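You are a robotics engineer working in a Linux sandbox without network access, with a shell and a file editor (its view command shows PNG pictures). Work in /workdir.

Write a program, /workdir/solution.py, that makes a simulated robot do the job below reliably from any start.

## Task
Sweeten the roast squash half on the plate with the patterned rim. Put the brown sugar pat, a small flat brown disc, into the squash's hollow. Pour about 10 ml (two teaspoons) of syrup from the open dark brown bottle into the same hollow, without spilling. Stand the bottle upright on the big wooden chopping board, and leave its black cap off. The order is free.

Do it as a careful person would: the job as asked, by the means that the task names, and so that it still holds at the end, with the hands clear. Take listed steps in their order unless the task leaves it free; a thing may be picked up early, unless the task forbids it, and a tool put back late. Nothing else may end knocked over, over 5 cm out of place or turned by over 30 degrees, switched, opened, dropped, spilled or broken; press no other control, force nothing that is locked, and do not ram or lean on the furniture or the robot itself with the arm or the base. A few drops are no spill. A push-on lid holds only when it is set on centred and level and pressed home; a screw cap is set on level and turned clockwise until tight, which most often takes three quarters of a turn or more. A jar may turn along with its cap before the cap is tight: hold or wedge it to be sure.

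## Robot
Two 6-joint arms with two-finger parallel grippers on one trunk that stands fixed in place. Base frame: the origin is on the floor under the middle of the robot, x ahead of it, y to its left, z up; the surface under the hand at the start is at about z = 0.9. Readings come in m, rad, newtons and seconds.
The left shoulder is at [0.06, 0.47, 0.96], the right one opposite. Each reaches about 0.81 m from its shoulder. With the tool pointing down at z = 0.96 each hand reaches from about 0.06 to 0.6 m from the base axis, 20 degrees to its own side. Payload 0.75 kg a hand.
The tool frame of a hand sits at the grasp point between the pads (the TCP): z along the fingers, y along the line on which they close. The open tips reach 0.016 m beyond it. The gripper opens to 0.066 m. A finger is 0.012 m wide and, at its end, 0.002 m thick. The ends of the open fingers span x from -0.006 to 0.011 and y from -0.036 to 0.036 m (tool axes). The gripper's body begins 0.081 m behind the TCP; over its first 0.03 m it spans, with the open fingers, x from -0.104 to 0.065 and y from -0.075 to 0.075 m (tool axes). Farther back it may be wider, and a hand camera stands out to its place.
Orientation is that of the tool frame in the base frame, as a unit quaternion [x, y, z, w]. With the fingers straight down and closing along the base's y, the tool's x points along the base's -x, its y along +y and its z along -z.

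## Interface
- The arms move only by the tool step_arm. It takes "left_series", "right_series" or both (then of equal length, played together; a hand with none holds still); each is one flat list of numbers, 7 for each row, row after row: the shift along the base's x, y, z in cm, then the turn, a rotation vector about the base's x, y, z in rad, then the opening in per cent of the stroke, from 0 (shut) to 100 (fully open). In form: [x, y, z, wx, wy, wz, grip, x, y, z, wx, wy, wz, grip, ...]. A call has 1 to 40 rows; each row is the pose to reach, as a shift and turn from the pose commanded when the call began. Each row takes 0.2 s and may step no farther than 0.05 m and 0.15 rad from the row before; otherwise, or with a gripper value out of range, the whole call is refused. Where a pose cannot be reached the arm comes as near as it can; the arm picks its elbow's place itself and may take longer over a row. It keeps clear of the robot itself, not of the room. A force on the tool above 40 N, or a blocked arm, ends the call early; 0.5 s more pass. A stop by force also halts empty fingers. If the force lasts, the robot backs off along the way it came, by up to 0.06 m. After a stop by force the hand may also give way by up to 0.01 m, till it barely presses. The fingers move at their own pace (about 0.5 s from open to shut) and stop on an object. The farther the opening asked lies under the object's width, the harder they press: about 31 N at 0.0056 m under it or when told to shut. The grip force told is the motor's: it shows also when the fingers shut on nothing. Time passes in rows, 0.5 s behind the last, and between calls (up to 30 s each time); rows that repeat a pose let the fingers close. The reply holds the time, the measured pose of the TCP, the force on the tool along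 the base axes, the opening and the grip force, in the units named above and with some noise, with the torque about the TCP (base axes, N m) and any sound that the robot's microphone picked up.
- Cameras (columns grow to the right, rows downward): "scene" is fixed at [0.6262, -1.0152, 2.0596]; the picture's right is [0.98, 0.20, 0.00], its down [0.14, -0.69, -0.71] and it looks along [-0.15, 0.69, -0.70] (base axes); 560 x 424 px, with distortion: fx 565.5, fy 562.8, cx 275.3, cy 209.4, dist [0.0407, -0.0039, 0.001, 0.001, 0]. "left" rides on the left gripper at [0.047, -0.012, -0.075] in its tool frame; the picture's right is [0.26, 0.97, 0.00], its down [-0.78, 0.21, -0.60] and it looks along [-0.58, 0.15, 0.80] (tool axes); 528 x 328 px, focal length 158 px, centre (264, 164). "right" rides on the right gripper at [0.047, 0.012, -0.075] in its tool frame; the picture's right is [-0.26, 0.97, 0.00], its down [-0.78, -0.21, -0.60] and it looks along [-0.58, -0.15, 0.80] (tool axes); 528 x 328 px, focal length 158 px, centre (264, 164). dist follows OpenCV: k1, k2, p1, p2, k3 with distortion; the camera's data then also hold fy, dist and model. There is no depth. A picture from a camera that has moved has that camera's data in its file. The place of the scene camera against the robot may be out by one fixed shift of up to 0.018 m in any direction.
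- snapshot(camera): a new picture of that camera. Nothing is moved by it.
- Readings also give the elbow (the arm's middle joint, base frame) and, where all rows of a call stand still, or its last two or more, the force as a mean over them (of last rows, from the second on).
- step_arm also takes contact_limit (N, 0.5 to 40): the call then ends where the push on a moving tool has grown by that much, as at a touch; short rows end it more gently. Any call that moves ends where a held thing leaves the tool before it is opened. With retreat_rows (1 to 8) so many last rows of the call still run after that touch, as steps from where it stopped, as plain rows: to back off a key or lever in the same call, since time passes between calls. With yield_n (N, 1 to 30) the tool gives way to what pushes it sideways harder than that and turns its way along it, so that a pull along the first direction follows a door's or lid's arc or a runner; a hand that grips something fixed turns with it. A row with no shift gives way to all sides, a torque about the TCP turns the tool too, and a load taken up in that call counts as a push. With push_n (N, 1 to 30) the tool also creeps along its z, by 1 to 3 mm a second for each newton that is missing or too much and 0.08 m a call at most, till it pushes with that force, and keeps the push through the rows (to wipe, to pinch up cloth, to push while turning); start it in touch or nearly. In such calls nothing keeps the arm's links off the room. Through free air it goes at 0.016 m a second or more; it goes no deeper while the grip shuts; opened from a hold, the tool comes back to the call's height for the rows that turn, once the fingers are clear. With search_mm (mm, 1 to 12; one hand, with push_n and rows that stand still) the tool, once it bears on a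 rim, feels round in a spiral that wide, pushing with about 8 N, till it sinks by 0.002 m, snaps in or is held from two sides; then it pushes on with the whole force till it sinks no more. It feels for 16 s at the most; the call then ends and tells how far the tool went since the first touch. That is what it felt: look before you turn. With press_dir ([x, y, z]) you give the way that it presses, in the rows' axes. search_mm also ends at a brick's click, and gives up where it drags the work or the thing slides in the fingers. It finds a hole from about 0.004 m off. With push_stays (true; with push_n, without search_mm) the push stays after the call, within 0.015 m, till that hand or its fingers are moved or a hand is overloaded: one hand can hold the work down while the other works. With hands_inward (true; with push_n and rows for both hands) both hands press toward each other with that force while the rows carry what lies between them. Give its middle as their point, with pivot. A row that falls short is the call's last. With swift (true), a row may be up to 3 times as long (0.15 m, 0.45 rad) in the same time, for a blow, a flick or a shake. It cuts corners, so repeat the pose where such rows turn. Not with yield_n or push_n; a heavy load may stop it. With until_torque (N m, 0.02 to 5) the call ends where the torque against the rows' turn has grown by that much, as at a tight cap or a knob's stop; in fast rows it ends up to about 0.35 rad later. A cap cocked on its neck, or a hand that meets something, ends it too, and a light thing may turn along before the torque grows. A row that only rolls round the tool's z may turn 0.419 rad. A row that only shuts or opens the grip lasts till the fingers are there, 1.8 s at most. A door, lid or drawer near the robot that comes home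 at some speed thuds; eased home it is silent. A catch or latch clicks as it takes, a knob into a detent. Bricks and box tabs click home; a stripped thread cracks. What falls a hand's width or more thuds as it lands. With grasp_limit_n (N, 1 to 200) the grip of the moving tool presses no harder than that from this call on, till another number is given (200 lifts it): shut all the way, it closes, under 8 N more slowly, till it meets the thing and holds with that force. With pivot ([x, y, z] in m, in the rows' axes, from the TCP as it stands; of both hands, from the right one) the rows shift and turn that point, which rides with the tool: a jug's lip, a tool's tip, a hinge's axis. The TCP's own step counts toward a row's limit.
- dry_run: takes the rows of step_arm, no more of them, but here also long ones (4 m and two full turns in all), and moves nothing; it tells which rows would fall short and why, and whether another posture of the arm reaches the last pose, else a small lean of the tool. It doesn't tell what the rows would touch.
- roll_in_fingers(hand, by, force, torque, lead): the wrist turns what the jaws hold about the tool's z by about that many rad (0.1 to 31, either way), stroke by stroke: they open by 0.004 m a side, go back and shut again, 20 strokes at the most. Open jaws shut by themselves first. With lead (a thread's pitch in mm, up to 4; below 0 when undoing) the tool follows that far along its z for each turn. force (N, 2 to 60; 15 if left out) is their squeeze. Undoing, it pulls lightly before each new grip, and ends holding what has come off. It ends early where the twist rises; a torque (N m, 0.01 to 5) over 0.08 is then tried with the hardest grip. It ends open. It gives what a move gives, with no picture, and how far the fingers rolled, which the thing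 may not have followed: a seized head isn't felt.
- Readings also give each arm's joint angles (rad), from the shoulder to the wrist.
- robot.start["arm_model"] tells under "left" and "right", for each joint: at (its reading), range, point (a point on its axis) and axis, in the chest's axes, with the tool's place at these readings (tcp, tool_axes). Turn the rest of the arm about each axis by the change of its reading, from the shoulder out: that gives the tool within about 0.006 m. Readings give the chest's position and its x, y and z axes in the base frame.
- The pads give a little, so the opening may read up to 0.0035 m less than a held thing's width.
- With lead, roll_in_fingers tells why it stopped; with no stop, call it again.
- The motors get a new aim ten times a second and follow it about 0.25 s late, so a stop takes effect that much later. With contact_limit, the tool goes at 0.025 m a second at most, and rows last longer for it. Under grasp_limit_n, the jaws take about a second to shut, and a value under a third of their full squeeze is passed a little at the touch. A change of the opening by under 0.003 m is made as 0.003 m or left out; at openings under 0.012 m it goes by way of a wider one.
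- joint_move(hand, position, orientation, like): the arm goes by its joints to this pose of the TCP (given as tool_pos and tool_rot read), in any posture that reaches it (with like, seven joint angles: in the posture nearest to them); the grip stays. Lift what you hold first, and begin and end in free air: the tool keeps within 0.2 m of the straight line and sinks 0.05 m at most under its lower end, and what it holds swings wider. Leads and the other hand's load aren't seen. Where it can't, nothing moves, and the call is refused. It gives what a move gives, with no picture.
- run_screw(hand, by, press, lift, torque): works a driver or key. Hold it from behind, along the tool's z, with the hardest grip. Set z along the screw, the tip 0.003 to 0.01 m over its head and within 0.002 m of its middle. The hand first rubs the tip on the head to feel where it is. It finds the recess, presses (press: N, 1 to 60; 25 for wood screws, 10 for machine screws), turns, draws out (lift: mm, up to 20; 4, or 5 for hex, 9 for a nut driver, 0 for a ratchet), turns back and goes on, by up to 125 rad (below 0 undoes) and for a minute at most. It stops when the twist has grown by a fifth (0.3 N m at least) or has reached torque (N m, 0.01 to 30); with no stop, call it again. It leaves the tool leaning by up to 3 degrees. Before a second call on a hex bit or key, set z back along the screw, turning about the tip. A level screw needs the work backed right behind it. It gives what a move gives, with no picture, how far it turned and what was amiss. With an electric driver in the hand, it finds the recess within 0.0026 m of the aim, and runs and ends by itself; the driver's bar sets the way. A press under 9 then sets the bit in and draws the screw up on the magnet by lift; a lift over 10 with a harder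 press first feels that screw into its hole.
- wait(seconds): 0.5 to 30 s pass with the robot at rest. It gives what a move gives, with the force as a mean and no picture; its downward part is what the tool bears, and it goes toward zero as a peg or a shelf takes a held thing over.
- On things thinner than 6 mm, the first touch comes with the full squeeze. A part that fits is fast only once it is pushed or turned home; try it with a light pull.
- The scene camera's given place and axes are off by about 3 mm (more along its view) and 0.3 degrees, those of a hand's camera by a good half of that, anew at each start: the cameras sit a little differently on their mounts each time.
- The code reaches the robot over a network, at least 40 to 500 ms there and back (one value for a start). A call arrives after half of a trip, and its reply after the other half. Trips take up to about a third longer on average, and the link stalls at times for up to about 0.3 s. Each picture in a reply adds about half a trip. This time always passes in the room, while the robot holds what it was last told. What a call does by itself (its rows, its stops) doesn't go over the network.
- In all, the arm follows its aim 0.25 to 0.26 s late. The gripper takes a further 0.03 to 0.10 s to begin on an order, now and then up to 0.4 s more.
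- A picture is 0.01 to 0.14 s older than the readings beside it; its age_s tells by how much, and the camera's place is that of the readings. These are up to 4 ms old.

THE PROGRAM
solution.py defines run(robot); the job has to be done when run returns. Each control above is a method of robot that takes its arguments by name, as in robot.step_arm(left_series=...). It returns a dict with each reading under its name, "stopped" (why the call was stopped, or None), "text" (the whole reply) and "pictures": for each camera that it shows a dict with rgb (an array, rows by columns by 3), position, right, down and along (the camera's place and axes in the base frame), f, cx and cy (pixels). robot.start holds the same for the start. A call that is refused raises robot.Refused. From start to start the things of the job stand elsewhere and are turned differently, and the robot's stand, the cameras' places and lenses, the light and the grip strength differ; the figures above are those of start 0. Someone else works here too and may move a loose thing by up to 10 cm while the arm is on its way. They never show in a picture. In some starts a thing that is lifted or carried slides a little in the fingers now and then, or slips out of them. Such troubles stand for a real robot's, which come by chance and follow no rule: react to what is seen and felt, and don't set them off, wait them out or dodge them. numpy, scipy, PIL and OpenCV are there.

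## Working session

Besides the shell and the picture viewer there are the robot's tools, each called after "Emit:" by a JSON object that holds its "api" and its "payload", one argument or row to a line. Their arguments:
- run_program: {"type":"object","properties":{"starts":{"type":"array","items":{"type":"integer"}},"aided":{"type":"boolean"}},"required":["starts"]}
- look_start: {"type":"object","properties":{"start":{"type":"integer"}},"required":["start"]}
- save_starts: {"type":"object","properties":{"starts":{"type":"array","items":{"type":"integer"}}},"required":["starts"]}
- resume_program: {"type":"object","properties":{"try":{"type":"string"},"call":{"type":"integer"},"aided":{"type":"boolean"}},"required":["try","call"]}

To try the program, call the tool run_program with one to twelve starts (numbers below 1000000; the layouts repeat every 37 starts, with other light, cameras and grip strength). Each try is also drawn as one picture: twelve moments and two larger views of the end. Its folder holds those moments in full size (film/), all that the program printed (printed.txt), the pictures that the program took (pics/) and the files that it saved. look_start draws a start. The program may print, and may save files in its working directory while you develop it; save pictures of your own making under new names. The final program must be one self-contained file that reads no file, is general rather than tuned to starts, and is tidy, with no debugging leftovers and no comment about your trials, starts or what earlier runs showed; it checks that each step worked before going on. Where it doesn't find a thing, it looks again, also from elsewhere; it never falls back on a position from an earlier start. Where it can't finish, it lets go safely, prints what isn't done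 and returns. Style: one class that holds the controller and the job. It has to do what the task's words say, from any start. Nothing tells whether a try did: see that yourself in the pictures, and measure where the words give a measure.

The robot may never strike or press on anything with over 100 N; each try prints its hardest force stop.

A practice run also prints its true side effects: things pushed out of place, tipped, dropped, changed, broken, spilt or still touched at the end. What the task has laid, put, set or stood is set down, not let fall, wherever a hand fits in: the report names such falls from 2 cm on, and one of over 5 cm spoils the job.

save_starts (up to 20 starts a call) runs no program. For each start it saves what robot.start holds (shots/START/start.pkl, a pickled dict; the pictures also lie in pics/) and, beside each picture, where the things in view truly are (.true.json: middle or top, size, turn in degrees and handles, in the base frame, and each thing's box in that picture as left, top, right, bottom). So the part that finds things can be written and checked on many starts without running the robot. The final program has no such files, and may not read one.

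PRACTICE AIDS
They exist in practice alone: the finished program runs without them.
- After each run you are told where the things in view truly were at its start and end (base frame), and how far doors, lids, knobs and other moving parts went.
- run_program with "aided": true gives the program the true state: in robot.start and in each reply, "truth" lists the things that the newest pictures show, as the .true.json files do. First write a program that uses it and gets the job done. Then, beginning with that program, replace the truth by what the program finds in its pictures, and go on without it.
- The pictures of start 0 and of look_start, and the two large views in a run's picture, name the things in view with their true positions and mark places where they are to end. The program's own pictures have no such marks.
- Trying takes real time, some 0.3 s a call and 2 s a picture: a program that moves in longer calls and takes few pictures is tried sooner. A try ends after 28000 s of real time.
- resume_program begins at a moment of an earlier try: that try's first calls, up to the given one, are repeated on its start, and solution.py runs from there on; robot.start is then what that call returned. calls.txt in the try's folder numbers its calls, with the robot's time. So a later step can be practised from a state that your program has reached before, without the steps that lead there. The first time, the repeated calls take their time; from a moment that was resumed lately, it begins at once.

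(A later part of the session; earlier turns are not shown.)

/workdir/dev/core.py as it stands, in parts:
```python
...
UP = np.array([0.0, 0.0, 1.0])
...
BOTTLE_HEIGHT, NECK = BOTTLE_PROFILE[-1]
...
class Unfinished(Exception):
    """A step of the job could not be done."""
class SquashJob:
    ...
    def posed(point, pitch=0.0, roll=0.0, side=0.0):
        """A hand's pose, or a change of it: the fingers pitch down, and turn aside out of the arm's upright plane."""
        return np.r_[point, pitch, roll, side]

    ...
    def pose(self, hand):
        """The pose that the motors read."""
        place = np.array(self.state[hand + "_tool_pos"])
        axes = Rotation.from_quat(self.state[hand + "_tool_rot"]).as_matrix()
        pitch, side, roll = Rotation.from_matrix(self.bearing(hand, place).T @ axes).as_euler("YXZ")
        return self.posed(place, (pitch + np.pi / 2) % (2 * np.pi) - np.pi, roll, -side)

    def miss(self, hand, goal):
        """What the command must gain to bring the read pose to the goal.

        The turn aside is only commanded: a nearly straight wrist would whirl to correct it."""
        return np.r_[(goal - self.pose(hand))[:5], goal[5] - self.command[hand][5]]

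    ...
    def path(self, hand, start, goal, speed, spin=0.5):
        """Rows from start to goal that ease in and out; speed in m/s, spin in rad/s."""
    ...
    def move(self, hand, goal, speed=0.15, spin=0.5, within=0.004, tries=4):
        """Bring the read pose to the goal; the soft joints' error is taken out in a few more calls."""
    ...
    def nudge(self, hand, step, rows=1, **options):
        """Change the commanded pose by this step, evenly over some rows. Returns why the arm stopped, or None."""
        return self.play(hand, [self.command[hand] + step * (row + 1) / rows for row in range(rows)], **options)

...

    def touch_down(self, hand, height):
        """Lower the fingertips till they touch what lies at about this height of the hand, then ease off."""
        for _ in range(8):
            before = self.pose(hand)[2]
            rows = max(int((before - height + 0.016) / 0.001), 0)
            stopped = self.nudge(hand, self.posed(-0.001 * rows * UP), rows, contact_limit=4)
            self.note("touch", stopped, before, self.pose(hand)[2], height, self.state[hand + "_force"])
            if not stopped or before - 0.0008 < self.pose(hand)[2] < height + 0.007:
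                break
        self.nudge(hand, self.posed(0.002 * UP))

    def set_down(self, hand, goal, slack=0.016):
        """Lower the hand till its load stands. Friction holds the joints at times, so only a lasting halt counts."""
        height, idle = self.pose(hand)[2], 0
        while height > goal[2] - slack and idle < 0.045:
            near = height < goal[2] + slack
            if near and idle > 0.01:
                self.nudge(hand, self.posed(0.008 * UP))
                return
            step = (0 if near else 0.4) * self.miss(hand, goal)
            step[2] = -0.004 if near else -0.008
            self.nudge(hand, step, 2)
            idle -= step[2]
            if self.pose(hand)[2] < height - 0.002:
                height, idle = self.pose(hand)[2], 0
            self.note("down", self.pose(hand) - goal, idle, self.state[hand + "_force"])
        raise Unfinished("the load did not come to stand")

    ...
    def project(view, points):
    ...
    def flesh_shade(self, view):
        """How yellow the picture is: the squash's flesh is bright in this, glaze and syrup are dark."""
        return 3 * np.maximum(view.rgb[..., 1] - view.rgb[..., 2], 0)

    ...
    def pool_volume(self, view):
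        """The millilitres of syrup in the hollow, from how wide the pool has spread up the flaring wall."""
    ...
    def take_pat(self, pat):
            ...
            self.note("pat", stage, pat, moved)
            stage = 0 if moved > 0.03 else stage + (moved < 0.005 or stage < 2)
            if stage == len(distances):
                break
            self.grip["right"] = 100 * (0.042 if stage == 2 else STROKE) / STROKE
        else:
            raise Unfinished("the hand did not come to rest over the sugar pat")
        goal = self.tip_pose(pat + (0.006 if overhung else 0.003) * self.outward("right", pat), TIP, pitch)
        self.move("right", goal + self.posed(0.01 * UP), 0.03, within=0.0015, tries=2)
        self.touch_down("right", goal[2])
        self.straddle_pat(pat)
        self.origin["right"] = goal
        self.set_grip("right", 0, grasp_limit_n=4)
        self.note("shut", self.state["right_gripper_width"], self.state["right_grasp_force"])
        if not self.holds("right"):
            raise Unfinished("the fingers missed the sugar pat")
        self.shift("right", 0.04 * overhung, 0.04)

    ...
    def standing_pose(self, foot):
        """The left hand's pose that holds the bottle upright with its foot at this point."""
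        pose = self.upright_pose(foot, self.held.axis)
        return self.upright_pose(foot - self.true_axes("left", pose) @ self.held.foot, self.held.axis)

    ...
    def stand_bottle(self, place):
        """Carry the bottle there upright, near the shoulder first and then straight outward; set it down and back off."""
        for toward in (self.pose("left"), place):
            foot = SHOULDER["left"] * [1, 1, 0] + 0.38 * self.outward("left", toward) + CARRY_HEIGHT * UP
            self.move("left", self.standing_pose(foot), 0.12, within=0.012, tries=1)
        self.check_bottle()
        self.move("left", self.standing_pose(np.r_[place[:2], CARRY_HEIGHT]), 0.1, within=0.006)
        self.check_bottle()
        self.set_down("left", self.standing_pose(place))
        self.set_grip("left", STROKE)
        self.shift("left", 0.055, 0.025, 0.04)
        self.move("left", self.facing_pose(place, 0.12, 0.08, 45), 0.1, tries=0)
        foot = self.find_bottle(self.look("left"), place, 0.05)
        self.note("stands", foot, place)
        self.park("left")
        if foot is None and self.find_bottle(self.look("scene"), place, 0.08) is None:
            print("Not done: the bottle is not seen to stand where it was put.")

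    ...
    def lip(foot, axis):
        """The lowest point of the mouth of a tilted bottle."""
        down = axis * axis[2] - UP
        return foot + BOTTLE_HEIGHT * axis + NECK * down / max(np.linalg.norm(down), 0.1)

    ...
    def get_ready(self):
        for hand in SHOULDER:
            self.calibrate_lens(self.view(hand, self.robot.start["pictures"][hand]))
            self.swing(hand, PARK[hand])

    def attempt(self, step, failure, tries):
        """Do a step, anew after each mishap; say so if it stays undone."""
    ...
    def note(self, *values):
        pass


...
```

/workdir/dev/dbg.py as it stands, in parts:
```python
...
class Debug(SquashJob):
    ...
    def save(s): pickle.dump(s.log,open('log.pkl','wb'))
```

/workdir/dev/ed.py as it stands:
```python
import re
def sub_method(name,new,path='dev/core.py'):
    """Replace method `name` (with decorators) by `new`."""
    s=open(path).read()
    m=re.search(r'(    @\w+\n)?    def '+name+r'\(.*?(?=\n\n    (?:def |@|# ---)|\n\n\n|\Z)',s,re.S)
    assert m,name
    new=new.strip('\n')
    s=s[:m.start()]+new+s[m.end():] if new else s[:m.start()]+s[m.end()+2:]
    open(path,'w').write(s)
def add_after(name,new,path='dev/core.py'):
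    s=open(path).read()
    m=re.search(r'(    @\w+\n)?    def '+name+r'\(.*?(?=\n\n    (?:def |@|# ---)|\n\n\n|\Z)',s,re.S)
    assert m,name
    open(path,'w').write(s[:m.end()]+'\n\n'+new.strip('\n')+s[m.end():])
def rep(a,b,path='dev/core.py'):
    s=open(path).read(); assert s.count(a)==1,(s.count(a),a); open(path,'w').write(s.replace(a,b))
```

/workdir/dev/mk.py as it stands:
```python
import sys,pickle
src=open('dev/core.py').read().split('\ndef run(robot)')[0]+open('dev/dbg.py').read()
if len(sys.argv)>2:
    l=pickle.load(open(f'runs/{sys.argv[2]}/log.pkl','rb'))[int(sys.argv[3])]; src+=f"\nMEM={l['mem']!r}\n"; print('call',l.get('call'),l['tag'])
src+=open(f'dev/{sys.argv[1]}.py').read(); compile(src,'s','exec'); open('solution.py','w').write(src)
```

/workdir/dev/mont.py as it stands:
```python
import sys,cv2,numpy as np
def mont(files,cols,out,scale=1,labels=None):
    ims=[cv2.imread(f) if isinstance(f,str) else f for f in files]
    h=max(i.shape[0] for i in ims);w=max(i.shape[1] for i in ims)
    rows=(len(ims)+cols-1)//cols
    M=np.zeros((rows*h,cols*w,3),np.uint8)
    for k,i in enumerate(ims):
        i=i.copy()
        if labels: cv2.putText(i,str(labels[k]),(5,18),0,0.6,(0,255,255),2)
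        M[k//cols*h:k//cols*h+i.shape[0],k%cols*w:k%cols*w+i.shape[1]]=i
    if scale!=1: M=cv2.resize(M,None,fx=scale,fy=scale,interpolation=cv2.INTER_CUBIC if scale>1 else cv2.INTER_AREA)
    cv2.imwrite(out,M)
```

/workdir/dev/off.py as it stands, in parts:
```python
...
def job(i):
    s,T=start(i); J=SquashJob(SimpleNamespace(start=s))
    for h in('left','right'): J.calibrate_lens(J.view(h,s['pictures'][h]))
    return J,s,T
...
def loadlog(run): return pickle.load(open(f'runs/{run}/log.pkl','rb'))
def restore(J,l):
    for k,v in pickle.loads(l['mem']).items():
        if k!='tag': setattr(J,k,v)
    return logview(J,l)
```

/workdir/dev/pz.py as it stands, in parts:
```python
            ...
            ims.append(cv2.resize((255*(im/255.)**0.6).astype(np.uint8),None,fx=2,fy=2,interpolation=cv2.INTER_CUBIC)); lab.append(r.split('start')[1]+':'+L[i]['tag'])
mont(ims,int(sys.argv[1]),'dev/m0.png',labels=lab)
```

```bash
cd /workdir; python3 dev/rp.py 033 | cut -c1-230; grep -E "touch|straddle|shut" runs/033_start1/notes.txt | head -24 | cut -c1-130;  grep -E "touch|straddle|shut" runs/033_start4/notes.txt | head -14 | cut -c1-130
```

```text
== runs/033_start1 Not done: the sugar pat is not in the hollow (the fingers missed the sugar pat).
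  pour 87.2:0.6 89.2:3.8 86.7:3.9 87.2:3.8 87.7:3.8 88.2:3.8 88.7:3.7 89.2:3.8 89.7:3.5 90.2:8.6 | noise [-0.93] => ['4.2511', '10.5209']
  shut ['0.0 0.3', '0.0 11.2', '0.0 17.6', '0.0 17.2', '0.0003 0.0'] patspot ['1.077', '1.0526', '1.0436', '1.0381'] spot ['[0.7   0.47  0.938] 0.1079 0.1768 0.64'] stands ['[0.7016 0.4714 0.9322] [0.7   0.47  0.938]']
   [38.0 c30 p10] TROUBLE add_pat ['the fingers missed the sugar pat']
   [89.0 c68 p18] TROUBLE add_pat ['the fingers missed the sugar pat']
   [141.7 c108 p27] TROUBLE add_pat ['the fingers missed the sugar pat']
   [194.4 c144 p34] TROUBLE add_pat ['the fingers missed the sugar pat']
   [247.3 c184 p42] TROUBLE add_pat ['the fingers missed the sugar pat']
  lip-hollow [  4.  -4. 148.] tilt 79 78.9 lean [1.8 1.1 0. ] aim ['[ 0.0131 -0.0135 0.0011', '[ 0.009 -0.0153 0.0026']
  down 11 [ 0.0021 -0.001 0.0002 -0.0262 0.0055 -0.0051] 0.012 [3.8, -0.5, 9.1]
  pat [([-119, -232, -14], 0), ([-118, -231, -14], 0), ([-116, -231, -14], 0), ([-113, -231, -14], 0)] held [] straddle 15
  maxforce [(21, '309l'), (22, '310l')] stops []
== runs/033_start2 
  pour 86.7:0.7 87.2:1.7 87.7:2.9 88.2:3.9 88.7:5.9 89.2:7.3 | noise [-0.24] => ['9.3807']
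  shut ['0.0 25.7', '0.0004 0.1', '0.0166 4.1'] patspot ['1.0911', '1.0946', '1.891'] spot ['[0.692 0.502 0.938] 0.1032 0.1736 0.6328'] stands ['[0.6926 0.5027 0.9316] [0.692 0.502 0.938]']
   [44.8 c26 p8] TROUBLE add_pat ['the fingers missed the sugar pat']
   [108.1 c64 p14] TROUBLE add_pat ['the fingers missed the sugar pat']
  lip-hollow [  6.   3. 138.] tilt 78 77.7 lean [-0.9  0.8  0. ] aim ['[-0.0014 -0.005 0.0051', '[-0.0039 -0.0059 0.0067']
  down 11 [ 0.0013 -0.0002 0.0004 -0.0284 0.0085 0.0006] 0.012 [7.3, 0.7, 8.6]
  pat [([-130, -281, -14], 0), ([-56, -66, 36], 2), ([1, 5, 45], 1), ([-2, 0, 7], 2), ([-1, -1, 4], 0)] held ['0.003 -0.0 0.8667 13'] straddle 6
  maxforce [(21, '208l'), (22, '102r')] stops []
== runs/033_start4 Not done: the sugar pat is not in the hollow (the fingers missed the sugar pat).
  pour 77.6:0.8 82.9:0.8 84.4:0.5 87.9:6.4 85.4:6.9 85.9:6.9 86.4:6.9 86.9:7.5 87.4:8.5 | noise [-2.99] => ['6.9311', '9.3433']
  shut ['0.0009 0.1', '0.0 21.3', '0.0 25.5', '0.0 3.9', '0.0 0.1'] patspot ['1.0756', '1.0521', '1.0582', '1.086'] spot ['[0.7   0.43  0.938] 0.104 0.1768 0.6412'] stands ['[0.7008 0.4343 0.9368] [0.7   0.43  0.938]']
   [42.0 c34 p10] TROUBLE add_pat ['the fingers missed the sugar pat']
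   [96.0 c77 p19] TROUBLE add_pat ['the fingers missed the sugar pat']
   [150.0 c119 p27] TROUBLE add_pat ['the fingers missed the sugar pat']
   [202.4 c159 p36] TROUBLE add_pat ['the fingers missed the sugar pat']
   [242.6 c187 p42] TROUBLE add_pat ['the fingers missed the sugar pat']
  lip-hollow [  2.   4. 153.] tilt 76 75.8 lean [4.1 0.2 0. ] aim ['[ 0.0061 -0.0102 0.0011', '[ 0.0052 -0.0093 0.0023']
  down 10 [ 0.0006 -0.001 0.0043 -0.0285 -0.0018 -0.0026] 0.012 [1.5, 1.4, 9.3]
  pat [([-50, -181, -14], 0), ([-47, -179, -14], 0), ([-44, -179, -14], 0), ([-42, -177, -14], 0)] held [] straddle 15
  maxforce [(28, '279l'), (31, '278l')] stops []
== runs/033_start6 
  pour 90.2:1.0 90.7:2.2 91.2:3.3 91.7:4.7 92.2:6.5 92.7:8.3 | noise [-0.54] => ['9.6828']
  shut ['0.0162 2.8'] patspot ['1.9368'] spot ['[0.564 0.582 0.938] 0.0504 0.1184 0.5163'] stands ['[0.5681 0.5849 0.9443] [0.564 0.582 0.938]']
  lip-hollow [  6.   4. 122.] tilt 81 81.3 lean [ 1.3 -0.6  0. ] aim ['[-0.0214 0.002 -0.01 ', '[-0.0134 0.004 -0.0174']
  down 9 [ 0.0019 0.0016 0.0106 -0.027 0.0026 -0.0033] 0.012 [0.5, -0.4, 12.7]
  pat [([2, -3, 45], 5), ([-3, -1, 7], 6), ([-4, -1, 4], 0), ([-4, -1, 4], 0)] held ['0.0029 -0.0002 1.0 12'] straddle 1
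  maxforce [(23, '70l'), (24, '71l')] stops []
== runs/033_start7 
  pour 87.7:0.6 88.2:1.5 88.7:3.0 89.2:4.5 89.7:6.0 90.2:8.1 | noise [-0.21] => ['9.7484']
  shut ['0.0 6.2', '0.0165 4.7', '0.0 0.0', '0.0 0.3', '0.0185 3.2'] patspot ['1.0971', '1.1135', '1.0905', '1.1268', '1.9311'] spot ['[0.7   0.498 0.938] 0.1063 0.176 0.6406'] stands ['[0.7022 0.4925 0.937 ] [0.7   0.498 0.938]']
   [42.5 c26 p8] TROUBLE add_pat ['the fingers missed the sugar pat']
   [98.1 c63 p15] TROUBLE add_pat ['stopped in row 4 (right hand): the held thing left the tool; the commanded pose is now the measured one']
   [154.4 c97 p21] TROUBLE add_pat ['the fingers missed the sugar pat']
   [210.2 c133 p28] TROUBLE add_pat ['the fingers missed the sugar pat']
  lip-hollow [  6.  -7. 142.] tilt 79 79.2 lean [ 0.2 -1.   0. ] aim ['[-0.0021 0.0052 -0.0071', '[ 0.0017 0.0002 -0.0091']
  down 11 [ 0.0006 -0.0012 0.0044 -0.0302 0.0049 -0.0169] 0.012 [2.7, 0.8, 8.8]
  pat [([-5, -321, -14], 0), ([-2, -319, -14], 0), ([1, -321, -14], 0), ([-55, -72, 40], 3), ([-1, 1, 44], 2)] held ['0.0015 -0.0012 1.0 16'] straddle 9
  maxforce [(22, '176r'), (22, '291l')] stops ['63  in row 4 (right hand): the held thing left the tool; the commanded po']
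== runs/033_start8 
  pour 87.7:0.9 88.2:1.9 88.7:3.2 89.2:4.5 89.7:5.9 90.2:7.4 | noise [-0.17] => ['9.4318']
  shut ['0.017 4.7'] patspot ['1.9454'] spot ['[0.692 0.506 0.938] 0.104 0.1744 0.633'] stands ['[0.6914 0.51   0.9273] [0.692 0.506 0.938]']
  lip-hollow [  8.  -0. 140.] tilt 79 78.7 lean [5.9 2.2 0. ] aim ['[ 0.0188 0.0238 -0.0056', '[ 0.0151 0.0203 -0.0018']
  down 12 [ 0.0021 -0.0012 -0.0037 -0.0216 0.0034 -0.0005] 0.012 [3.8, 2.0, 8.0]
  pat [([5, -10, 48], 1), ([3, -3, 49], 2), ([-1, -1, 8], 3), ([-1, -2, 4], 0), ([-1, -2, 4], 0)] held ['0.0029 -0.0004 1.0 16'] straddle 1
  maxforce [(21, '23r'), (22, '25r')] stops []
[21.2 c16 p7] touch stopped in row 4 (right hand): 0.9219 0.9222 0.9143 [-1.6, -1.2, 0.6]
[22.7 c17 p7] touch stopped in row 4 (right hand): 0.9222 0.9221 0.9143 [-2.8, -1.6, -2.8]
[24.1 c18 p7] touch stopped in row 3 (right hand): 0.9221 0.9222 0.9143 [-0.7, -0.7, -1.0]
[25.3 c19 p7] touch stopped in row 3 (right hand): 0.9222 0.9219 0.9143 [-4.4, -2.1, -2.4]
[26.6 c20 p7] touch stopped in row 3 (right hand): 0.9219 0.9216 0.9143 [-3.3, -1.1, -3.3]
[27.8 c21 p7] touch stopped in row 3 (right hand): 0.9216 0.922 0.9143 [-0.6, 0.5, -1.4]
[29.3 c22 p7] touch stopped in row 4 (right hand): 0.922 0.9218 0.9143 [-2.0, -1.3, -2.3]
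[30.7 c23 p7] touch stopped in row 4 (right hand): 0.9218 0.9215 0.9143 [-0.2, -0.2, -2.2]
[31.6 c25 p8] straddle [-0.0022  0.0002 -0.0006] 0.9211 [-2.5, -1.1, -5.0]
[32.6 c27 p9] straddle [-0.0016  0.0004 -0.0004] 0.9211 [2.5, 1.8, -6.6]
[33.9 c29 p10] straddle [-0.0008 -0.0008 -0.0002] 0.9222 [10.5, 8.2, -1.7]
[38.0 c30 p10] shut 0.0 0.3
[72.6 c54 p15] touch stopped in row 5 (right hand): 0.9222 0.9216 0.9143 [-0.2, -0.4, -3.1]
[73.8 c55 p15] touch stopped in row 3 (right hand): 0.9216 0.9217 0.9143 [-2.3, -1.0, 0.3]
[75.0 c56 p15] touch stopped in row 2 (right hand): 0.9217 0.9217 0.9143 [-2.7, -1.3, -0.3]
[76.2 c57 p15] touch stopped in row 3 (right hand): 0.9217 0.9217 0.9143 [-3.4, -1.8, -0.6]
[77.3 c58 p15] touch stopped in row 2 (right hand): 0.9217 0.9218 0.9143 [-3.1, -1.1, -0.7]
[78.6 c59 p15] touch stopped in row 3 (right hand): 0.9218 0.9216 0.9143 [-3.0, -0.9, -1.0]
[80.0 c60 p15] touch stopped in row 4 (right hand): 0.9216 0.9217 0.9143 [-2.3, -0.7, -1.6]
[81.7 c61 p15] touch stopped in row 5 (right hand): 0.9217 0.9216 0.9143 [-1.8, -0.6, -2.7]
[82.5 c63 p16] straddle [-0.0028  0.0005 -0.0008] 0.9214 [-3.2, -2.6, -5.4]
[83.5 c65 p17] straddle [-0.0026  0.     -0.0007] 0.9214 [6.5, 5.4, -2.4]
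[84.7 c67 p18] straddle [-0.0004 -0.0004 -0.0001] 0.9214 [11.7, 5.6, -2.0]
[89.0 c68 p18] shut 0.0 11.2
[24.8 c20 p7] touch stopped in row 4 (right hand): 0.9257 0.9252 0.9143 [-7.9, -2.3, -3.2]
[26.4 c21 p7] touch stopped in row 5 (right hand): 0.9252 0.9252 0.9143 [-4.5, -2.2, -2.8]
[27.8 c22 p7] touch stopped in row 4 (right hand): 0.9252 0.9253 0.9143 [-1.7, -1.5, -2.6]
[29.3 c23 p7] touch stopped in row 4 (right hand): 0.9253 0.9254 0.9143 [-2.5, -0.7, -3.0]
[30.6 c24 p7] touch stopped in row 3 (right hand): 0.9254 0.9255 0.9143 [-4.8, -3.0, -3.1]
[32.0 c25 p7] touch stopped in row 3 (right hand): 0.9255 0.9256 0.9143 [-1.3, -1.5, -1.8]
[33.5 c26 p7] touch stopped in row 4 (right hand): 0.9256 0.9257 0.9143 [-6.1, -1.5, -2.8]
[35.1 c27 p7] touch stopped in row 5 (right hand): 0.9257 0.9258 0.9143 [-2.0, -1.7, -3.0]
[35.9 c29 p8] straddle [-0.0026 -0.0001 -0.0008] 0.9253 [-2.8, -1.9, -5.4]
[37.0 c31 p9] straddle [-0.0027 -0.0001 -0.0008] 0.9255 [5.6, 2.1, -3.5]
[38.1 c33 p10] straddle [-0.0008 -0.0002 -0.0002] 0.9242 [12.6, 7.4, -2.3]
[42.0 c34 p10] shut 0.0009 0.1
[78.3 c61 p15] touch stopped in row 7 (right hand): 0.9245 0.9232 0.9143 [-6.5, -2.3, -2.9]
[79.7 c62 p15] touch stopped in row 4 (right hand): 0.9232 0.9234 0.9143 [-5.3, -1.8, -3.9]
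```

```bash
cd /workdir; grep -E "\] pour" runs/033_start1/notes.txt | awk '{printf "%s %s:%.1f  ",$3,$5,$6}'; echo; grep -E "\] pour" runs/033_start4/notes.txt | awk '{printf "%s %s:%.1f  ",$3,$5,$6}'; cat > dev/pv.py <<'E'
"""pool overlays: pv.py COLS RUN:ids"""
from off import *
J,s,T=job(0); ims=[];lab=[]
for a in sys.argv[2:]:
    r,ids=a.split(':'); L=loadlog(r)
    for i in map(int,ids.split(',')):
        v=restore(J,L[i])
        try: vol=J.pool_volume(v)
        except Unfinished: vol=-9
        c=J.project(v,J.hollow+0.008*UP).astype(int); k=3
        im=v.rgb[c[1]-42:c[1]+38,c[0]-44:c[0]+44,::-1]; sh=J.flesh_shade(v)[c[1]-42:c[1]+38,c[0]-44:c[0]+44]
        im=np.concatenate([255*(im/255)**.7,np.repeat(np.clip(sh,0,255)[...,None],3,2)],0)
        ims.append(cv2.resize(im.astype(np.uint8),None,fx=k,fy=k,interpolation=cv2.INTER_CUBIC)); lab.append(f"{r.split('start')[1]}:{i} {vol:.1f}")
mont(ims,int(sys.argv[1]),'dev/m0.png',labels=lab)
E
```

```text
p54] 68.0:-0.4  p55] 70.0:-0.5  p56] 72.0:-0.4  p57] 74.0:-0.3  p58] 76.0:-0.3  p59] 77.625:-0.6  p60] 78.9453:-0.1  p61] 80.0181:-0.1  p62] 80.8897:-0.2  p63] 81.5979:-0.4  p64] 82.1733:-0.3  p65] 82.6733:-0.2  p66] 83.1733:-0.4  p67] 83.6733:-0.5  p68] 84.1733:-0.5  p69] 84.6733:-0.6  p70] 85.1733:-0.5  p71] 85.6733:-0.5  p72] 86.1733:-0.4  p73] 86.6733:-0.3  p74] 87.1733:0.6  p75] 87.6733:-0.8  p76] 88.1733:-0.9  p77] 88.6733:-0.9  p78] 89.1733:3.8  p79] 4.2511:0.0  p80] 86.6733:3.9  p81] 87.1733:3.8  p82] 87.6733:3.8  p83] 88.1733:3.8  p84] 88.6733:3.7  p85] 89.1733:3.8  p86] 89.6733:3.5  p87] 90.1733:8.6  p88] 10.5209:0.0  
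p54] 68.0:-0.2  p55] 70.0:-0.1  p56] 72.0:-0.2  p57] 74.0:-0.3  p58] 76.0:-0.1  p59] 77.625:0.8  p60] 78.125:0.0  p61] 79.3516:0.1  p62] 80.3481:-0.2  p63] 81.1579:-0.1  p64] 81.8158:-0.3  p65] 82.3503:-0.0  p66] 82.8503:0.8  p67] 83.3503:-0.1  p68] 83.8503:0.4  p69] 84.3503:0.5  p70] 84.8503:-1.5  p71] 85.3503:-2.6  p72] 85.8503:-3.0  p73] 86.3503:-2.8  p74] 86.8503:-2.2  p75] 87.3503:-1.8  p76] 87.8503:6.4  p77] 6.9311:0.0  p78] 85.3503:6.9  p79] 85.8503:6.9  p80] 86.3503:6.9  p81] 86.8503:7.5  p82] 87.3503:8.5  p83] 9.3433:0.0  
```

```bash
cd /workdir; python3 dev/pv.py 6 033_start1:60,75,77,78,86,87 033_start4:61,69,71,73,75,76
```

```text
(no output)
```

View /workdir/dev/m0.png

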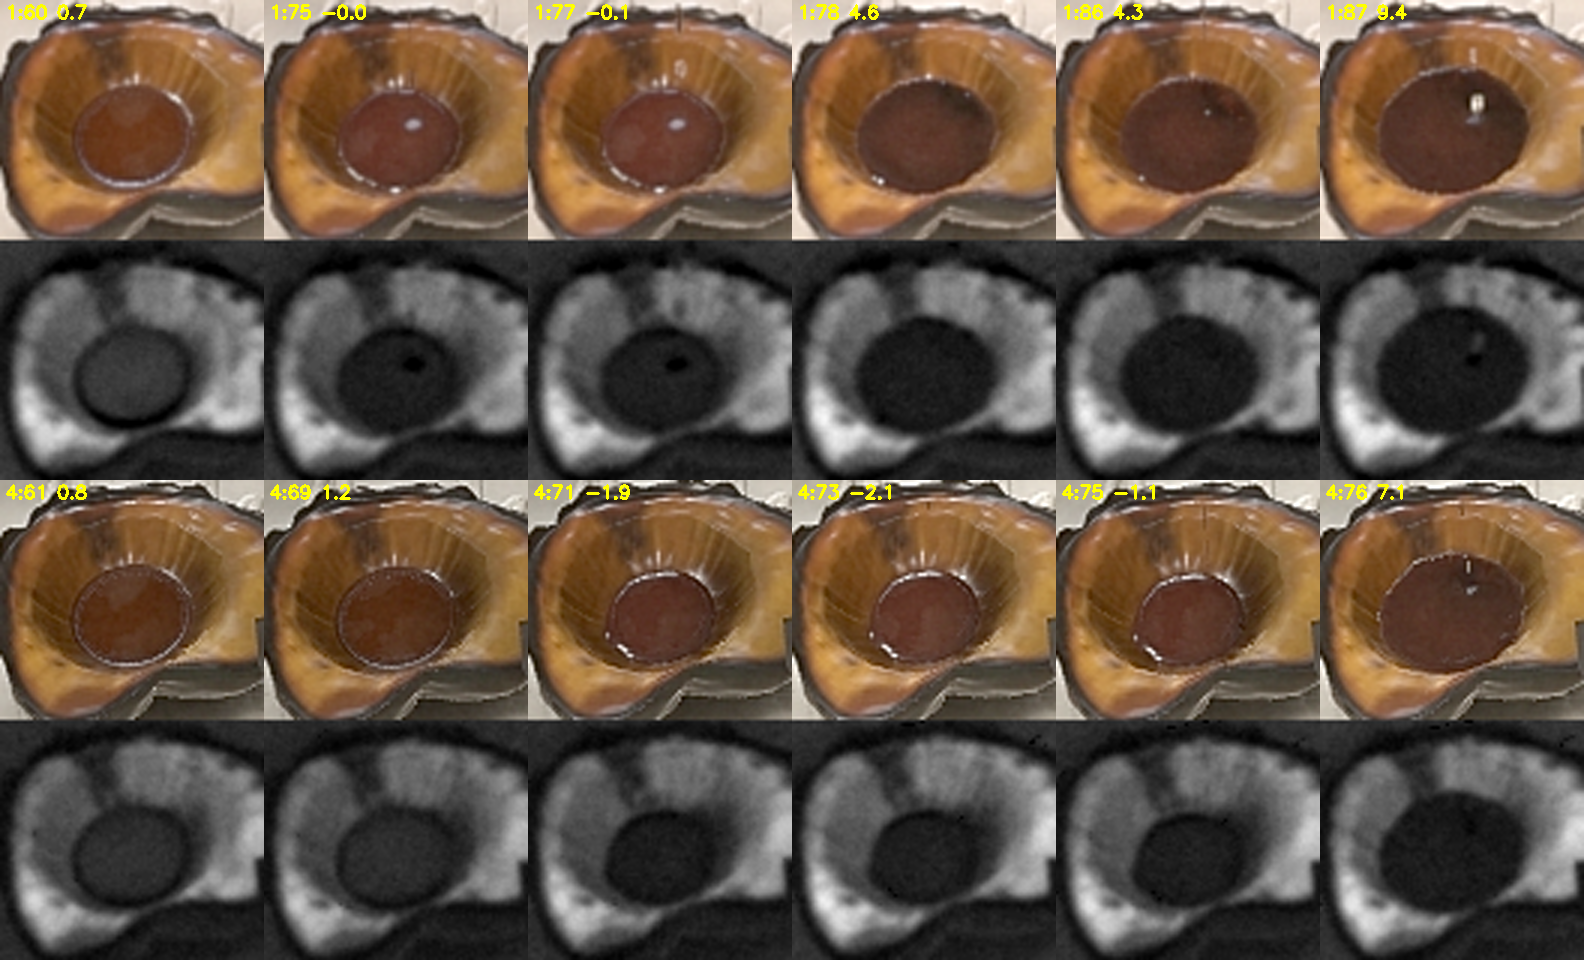

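```bash
cd /workdir; cat > dev/e34.py <<'E'
import sys; sys.path.insert(0,'dev')
from ed import *
sub_method('touch_down','')
sub_method('set_down','''
    def touch_down(self, hand, goal, slack):
        """Lower the hand till it, or its load, bears on something within slack of the goal's height; then ease off.

        Friction holds the joints at times and feels like a touch, so only a lasting halt counts."""
        height, idle = self.pose(hand)[2], 0
        while height > goal[2] - slack and idle < 3 * slack + 0.004:
            near = height < goal[2] + slack
            if near and idle > 0.008:
                self.nudge(hand, self.posed(0.7 * idle * UP))
                return True
            step = (0 if near else 0.5) * self.miss(hand, goal)
            step[2] = -(0.002 + slack / 8) * (1 if near else 2)
            self.nudge(hand, step, 2)
            idle -= step[2]
            if self.pose(hand)[2] < height - slack / 8:
                height, idle = self.pose(hand)[2], 0
            self.note("down", self.pose(hand) - goal, idle, self.state[hand + "_force"])
        return False
'''.replace("idle > 0.008","idle > 0.006 + slack / 4"))
rep('''        self.set_down("left", self.standing_pose(place))
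''','''        if not self.touch_down("left", self.standing_pose(place), 0.016):
            raise Unfinished("the bottle did not come to stand")
''')
rep('''        self.move("right", goal + self.posed(0.01 * UP), 0.03, within=0.0015, tries=2)
        self.touch_down("right", goal[2])
''','''        self.move("right", goal + self.posed(0.014 * UP), 0.03, tries=0)
        if not self.touch_down("right", goal, 0.008):
            raise Unfinished("the fingertips did not get down beside the sugar pat")
''')
rep('''        """The lowest point of the mouth of a tilted bottle."""
        down = axis * axis[2] - UP
        return foot + BOTTLE_HEIGHT * axis''','''        """Where the stream leaves a tilted bottle: under the mouth, a little back along the neck."""
        down = axis * axis[2] - UP
        return foot + (BOTTLE_HEIGHT - 0.005) * axis''')
E
python3 dev/e34.py; cat > dev/x6.py <<'E'
def run(robot):
    e=Debug(robot)
    try:
        e.get_ready()
        e.attempt(e.add_pat,'pat',2)
    finally: e.save()
E
python3 dev/mk.py x6
```

```text
(no output)
```

Emit:
{"api": "run_program", "payload": {
  "starts": [1,2,4,7],
  "aided": true
}}

```text
start 1: the program ran to its end; ended at 103 s after 82 calls; force stops 2, the hardest at 49 N; side effects: brown sugar pat was let fall 3 cm into its place; picture: runs/034_start1/film.png
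truly, at the start (base frame, m): brown sugar pat middle [0.285, -0.331, 0.905], turned -13.0 degrees; squash top [0.41, -0.1, 0.919], turned -90.0 degrees; maple syrup bottle middle [0.35, 0.217, 0.975], turned 178.0 degrees; roast squash half middle [0.406, -0.107, 0.927], turned -90.0 degrees; butcher block board middle [0.774, 0.433, 0.919], turned -90.0 degrees; patterned plate middle [0.41, -0.1, 0.913], turned -90.0 degrees; syrup bottle cap middle [0.45, 0.25, 0.909], turned -90.0 degrees; steel vanilla cup middle [0.615, 0.182, 0.953], turned -90.0 degrees; cinnamon stick middle [0.603, 0.337, 0.942], turned -148.0 degrees
truly, at the end (base frame, m): brown sugar pat middle [0.345, -0.33, 0.905], turned -35.0 degrees; squash top [0.41, -0.1, 0.919], turned -90.0 degrees; maple syrup bottle middle [0.35, 0.217, 0.975], turned 178.0 degrees; roast squash half middle [0.406, -0.107, 0.927], turned -90.0 degrees; butcher block board middle [0.774, 0.433, 0.919], turned -90.0 degrees; spice grater middle [0.577, 0.525, 0.947], turned -93.0 degrees; syrup bottle cap middle [0.45, 0.25, 0.909], turned -90.0 degrees; cinnamon stick middle [0.603, 0.337, 0.942], turned -148.0 degrees; patterned plate middle [0.41, -0.1, 0.913], turned -90.0 degrees
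truly, parts that move: top baking cabinet drawer slides from 0 (shut) to 475 (open) mm: 0 at the start, 0 to 0 on the way, 0 at the end
Not done: pat (stopped in row 1 (right hand): the held thing left the tool; the commanded pose is now the measured one).

start 2: the program ran to its end; ended at 127 s after 81 calls; force stops 2, the hardest at 50 N; side effects: none; picture: runs/034_start2/film.png
truly, at the start (base frame, m): brown sugar pat middle [0.28, -0.336, 0.905], turned 69.0 degrees; squash top [0.41, -0.05, 0.919], turned -90.0 degrees; maple syrup bottle middle [0.484, 0.22, 0.975], turned -1.0 degrees; roast squash half middle [0.406, -0.057, 0.927], turned -90.0 degrees; butcher block board middle [0.774, 0.483, 0.919], turned -90.0 degrees; patterned plate middle [0.41, -0.05, 0.913], turned -90.0 degrees; syrup bottle cap middle [0.45, 0.3, 0.909], turned -90.0 degrees; top baking cabinet drawer middle [0.477, -0.42, 0.779], slid to 0.0 (shut 0.0, open 0.475); steel vanilla cup middle [0.615, 0.232, 0.953], turned -90.0 degrees
truly, at the end (base frame, m): brown sugar pat middle [0.404, -0.048, 0.923], turned 84.0 degrees; squash top [0.407, -0.049, 0.919], turned -90.0 degrees; maple syrup bottle middle [0.484, 0.22, 0.975], turned -1.0 degrees; roast squash half middle [0.403, -0.056, 0.927], turned -90.0 degrees; butcher block board middle [0.774, 0.483, 0.919], turned -90.0 degrees; patterned plate middle [0.41, -0.05, 0.913], turned -90.0 degrees; mug middle [0.66, -0.11, 0.947], turned 110.0 degrees; syrup bottle cap middle [0.45, 0.3, 0.909], turned -90.0 degrees; tongs middle [0.686, -0.22, 0.915], turned 0.0 degrees; spice grater middle [0.576, 0.575, 0.947], turned -93.0 degrees; cinnamon stick middle [0.603, 0.387, 0.942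], turned -148.0 degrees; top baking cabinet drawer middle [0.477, -0.42, 0.779], slid to 0.0 (shut 0.0, open 0.475); steel vanilla cup middle [0.615, 0.232, 0.953], turned -90.0 degrees
truly, parts that move: top baking cabinet drawer slides from 0 (shut) to 475 (open) mm: 0 at the start, 0 to 0 on the way, 0 at the end; second baking cabinet drawer slides from 0 (shut) to 475 (open) mm: 0 at the start, 0 to 0 on the way, 0 at the end; dial turns from 0 (shut) to 355 (open) degrees: 0 at the start, 0 to 0 on the way, 0 at the end

start 4: the program ran to its end; ended at 107 s after 88 calls; force stops 1, the hardest at 45 N; side effects: none; picture: runs/034_start4/film.png
truly, at the start (base frame, m): brown sugar pat middle [0.359, -0.332, 0.905], turned 38.0 degrees; squash top [0.41, -0.15, 0.919], turned -90.0 degrees; maple syrup bottle middle [0.44, 0.113, 0.975], turned -136.0 degrees; roast squash half middle [0.406, -0.157, 0.927], turned -90.0 degrees; butcher block board middle [0.774, 0.383, 0.919], turned -90.0 degrees; patterned plate middle [0.41, -0.15, 0.913], turned -90.0 degrees; syrup bottle cap middle [0.45, 0.2, 0.909], turned -90.0 degrees; steel vanilla cup middle [0.615, 0.132, 0.953], turned -90.0 degrees; cinnamon stick middle [0.603, 0.287, 0.942], turned -148.0 degrees
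truly, at the end (base frame, m): brown sugar pat middle [0.361, -0.331, 0.905], turned 42.0 degrees; squash top [0.41, -0.15, 0.919], turned -90.0 degrees; maple syrup bottle middle [0.44, 0.113, 0.975], turned -136.0 degrees; roast squash half middle [0.406, -0.157, 0.927], turned -90.0 degrees; butcher block board middle [0.774, 0.383, 0.919], turned -90.0 degrees; spice grater middle [0.576, 0.475, 0.947], turned -93.0 degrees; patterned plate middle [0.41, -0.15, 0.913], turned -90.0 degrees; cinnamon stick middle [0.603, 0.287, 0.942], turned -148.0 degrees; syrup bottle cap middle [0.45, 0.2, 0.909], turned -90.0 degrees; tongs middle [0.686, -0.32, 0.915], turned 0.0 degrees; mug middle [0.66, -0.21, 0.947], turned 110.0 degrees
truly, parts that move: top baking cabinet drawer slides from 0 (shut) to 475 (open) mm: 0 at the start, 0 to 0 on the way, 0 at the end; second baking cabinet drawer slides from 0 (shut) to 475 (open) mm: 0 at the start, 0 to 0 on the way, 0 at the end
Not done: pat (the fingers missed the sugar pat).

start 7: the program ran to its end; ended at 67 s after 47 calls; force stops 0; side effects: none; picture: runs/034_start7/film.png
truly, at the start (base frame, m): brown sugar pat middle [0.402, -0.37, 0.905], turned 97.0 degrees; squash top [0.41, -0.05, 0.919], turned -90.0 degrees; maple syrup bottle middle [0.444, 0.171, 0.975], turned -58.0 degrees; roast squash half middle [0.406, -0.057, 0.927], turned -90.0 degrees; butcher block board middle [0.774, 0.483, 0.919], turned -90.0 degrees; patterned plate middle [0.41, -0.05, 0.913], turned -90.0 degrees; syrup bottle cap middle [0.45, 0.3, 0.909], turned -90.0 degrees; steel vanilla cup middle [0.615, 0.232, 0.953], turned -90.0 degrees; mug middle [0.66, -0.11, 0.947], turned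 110.0 degrees
truly, at the end (base frame, m): brown sugar pat middle [0.408, -0.052, 0.923], turned 127.0 degrees; squash top [0.408, -0.052, 0.919], turned -89.0 degrees; maple syrup bottle middle [0.444, 0.171, 0.975], turned -58.0 degrees; roast squash half middle [0.404, -0.059, 0.927], turned -89.0 degrees; butcher block board middle [0.774, 0.483, 0.919], turned -90.0 degrees; patterned plate middle [0.41, -0.05, 0.913], turned -90.0 degrees; mug middle [0.66, -0.11, 0.947], turned 110.0 degrees; syrup bottle cap middle [0.45, 0.3, 0.909], turned -90.0 degrees; tongs middle [0.686, -0.22, 0.915], turned 0.0 degrees; spice grater middle [0.576, 0.575, 0.947], turned -93.0 degrees; cinnamon stick middle [0.603, 0.387, 0.942], turned -148.0 degrees; steel vanilla cup middle [0.615, 0.232, 0.953], turned -90.0 degrees
truly, parts that move: top baking cabinet drawer slides from 0 (shut) to 475 (open) mm: 0 at the start, 0 to 0 on the way, 0 at the end; toaster oven door turns from 0 (shut) to 88 (open) degrees: -0 at the start, -0 to -0 on the way, -0 at the end; third baking cabinet drawer slides from 0 (shut) to 475 (open) mm: 0 at the start, 0 to 0 on the way, 0 at the end; dial turns from 0 (shut) to 355 (open) degrees: 0 at the start, 0 to 0 on the way, 0 at the end
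```

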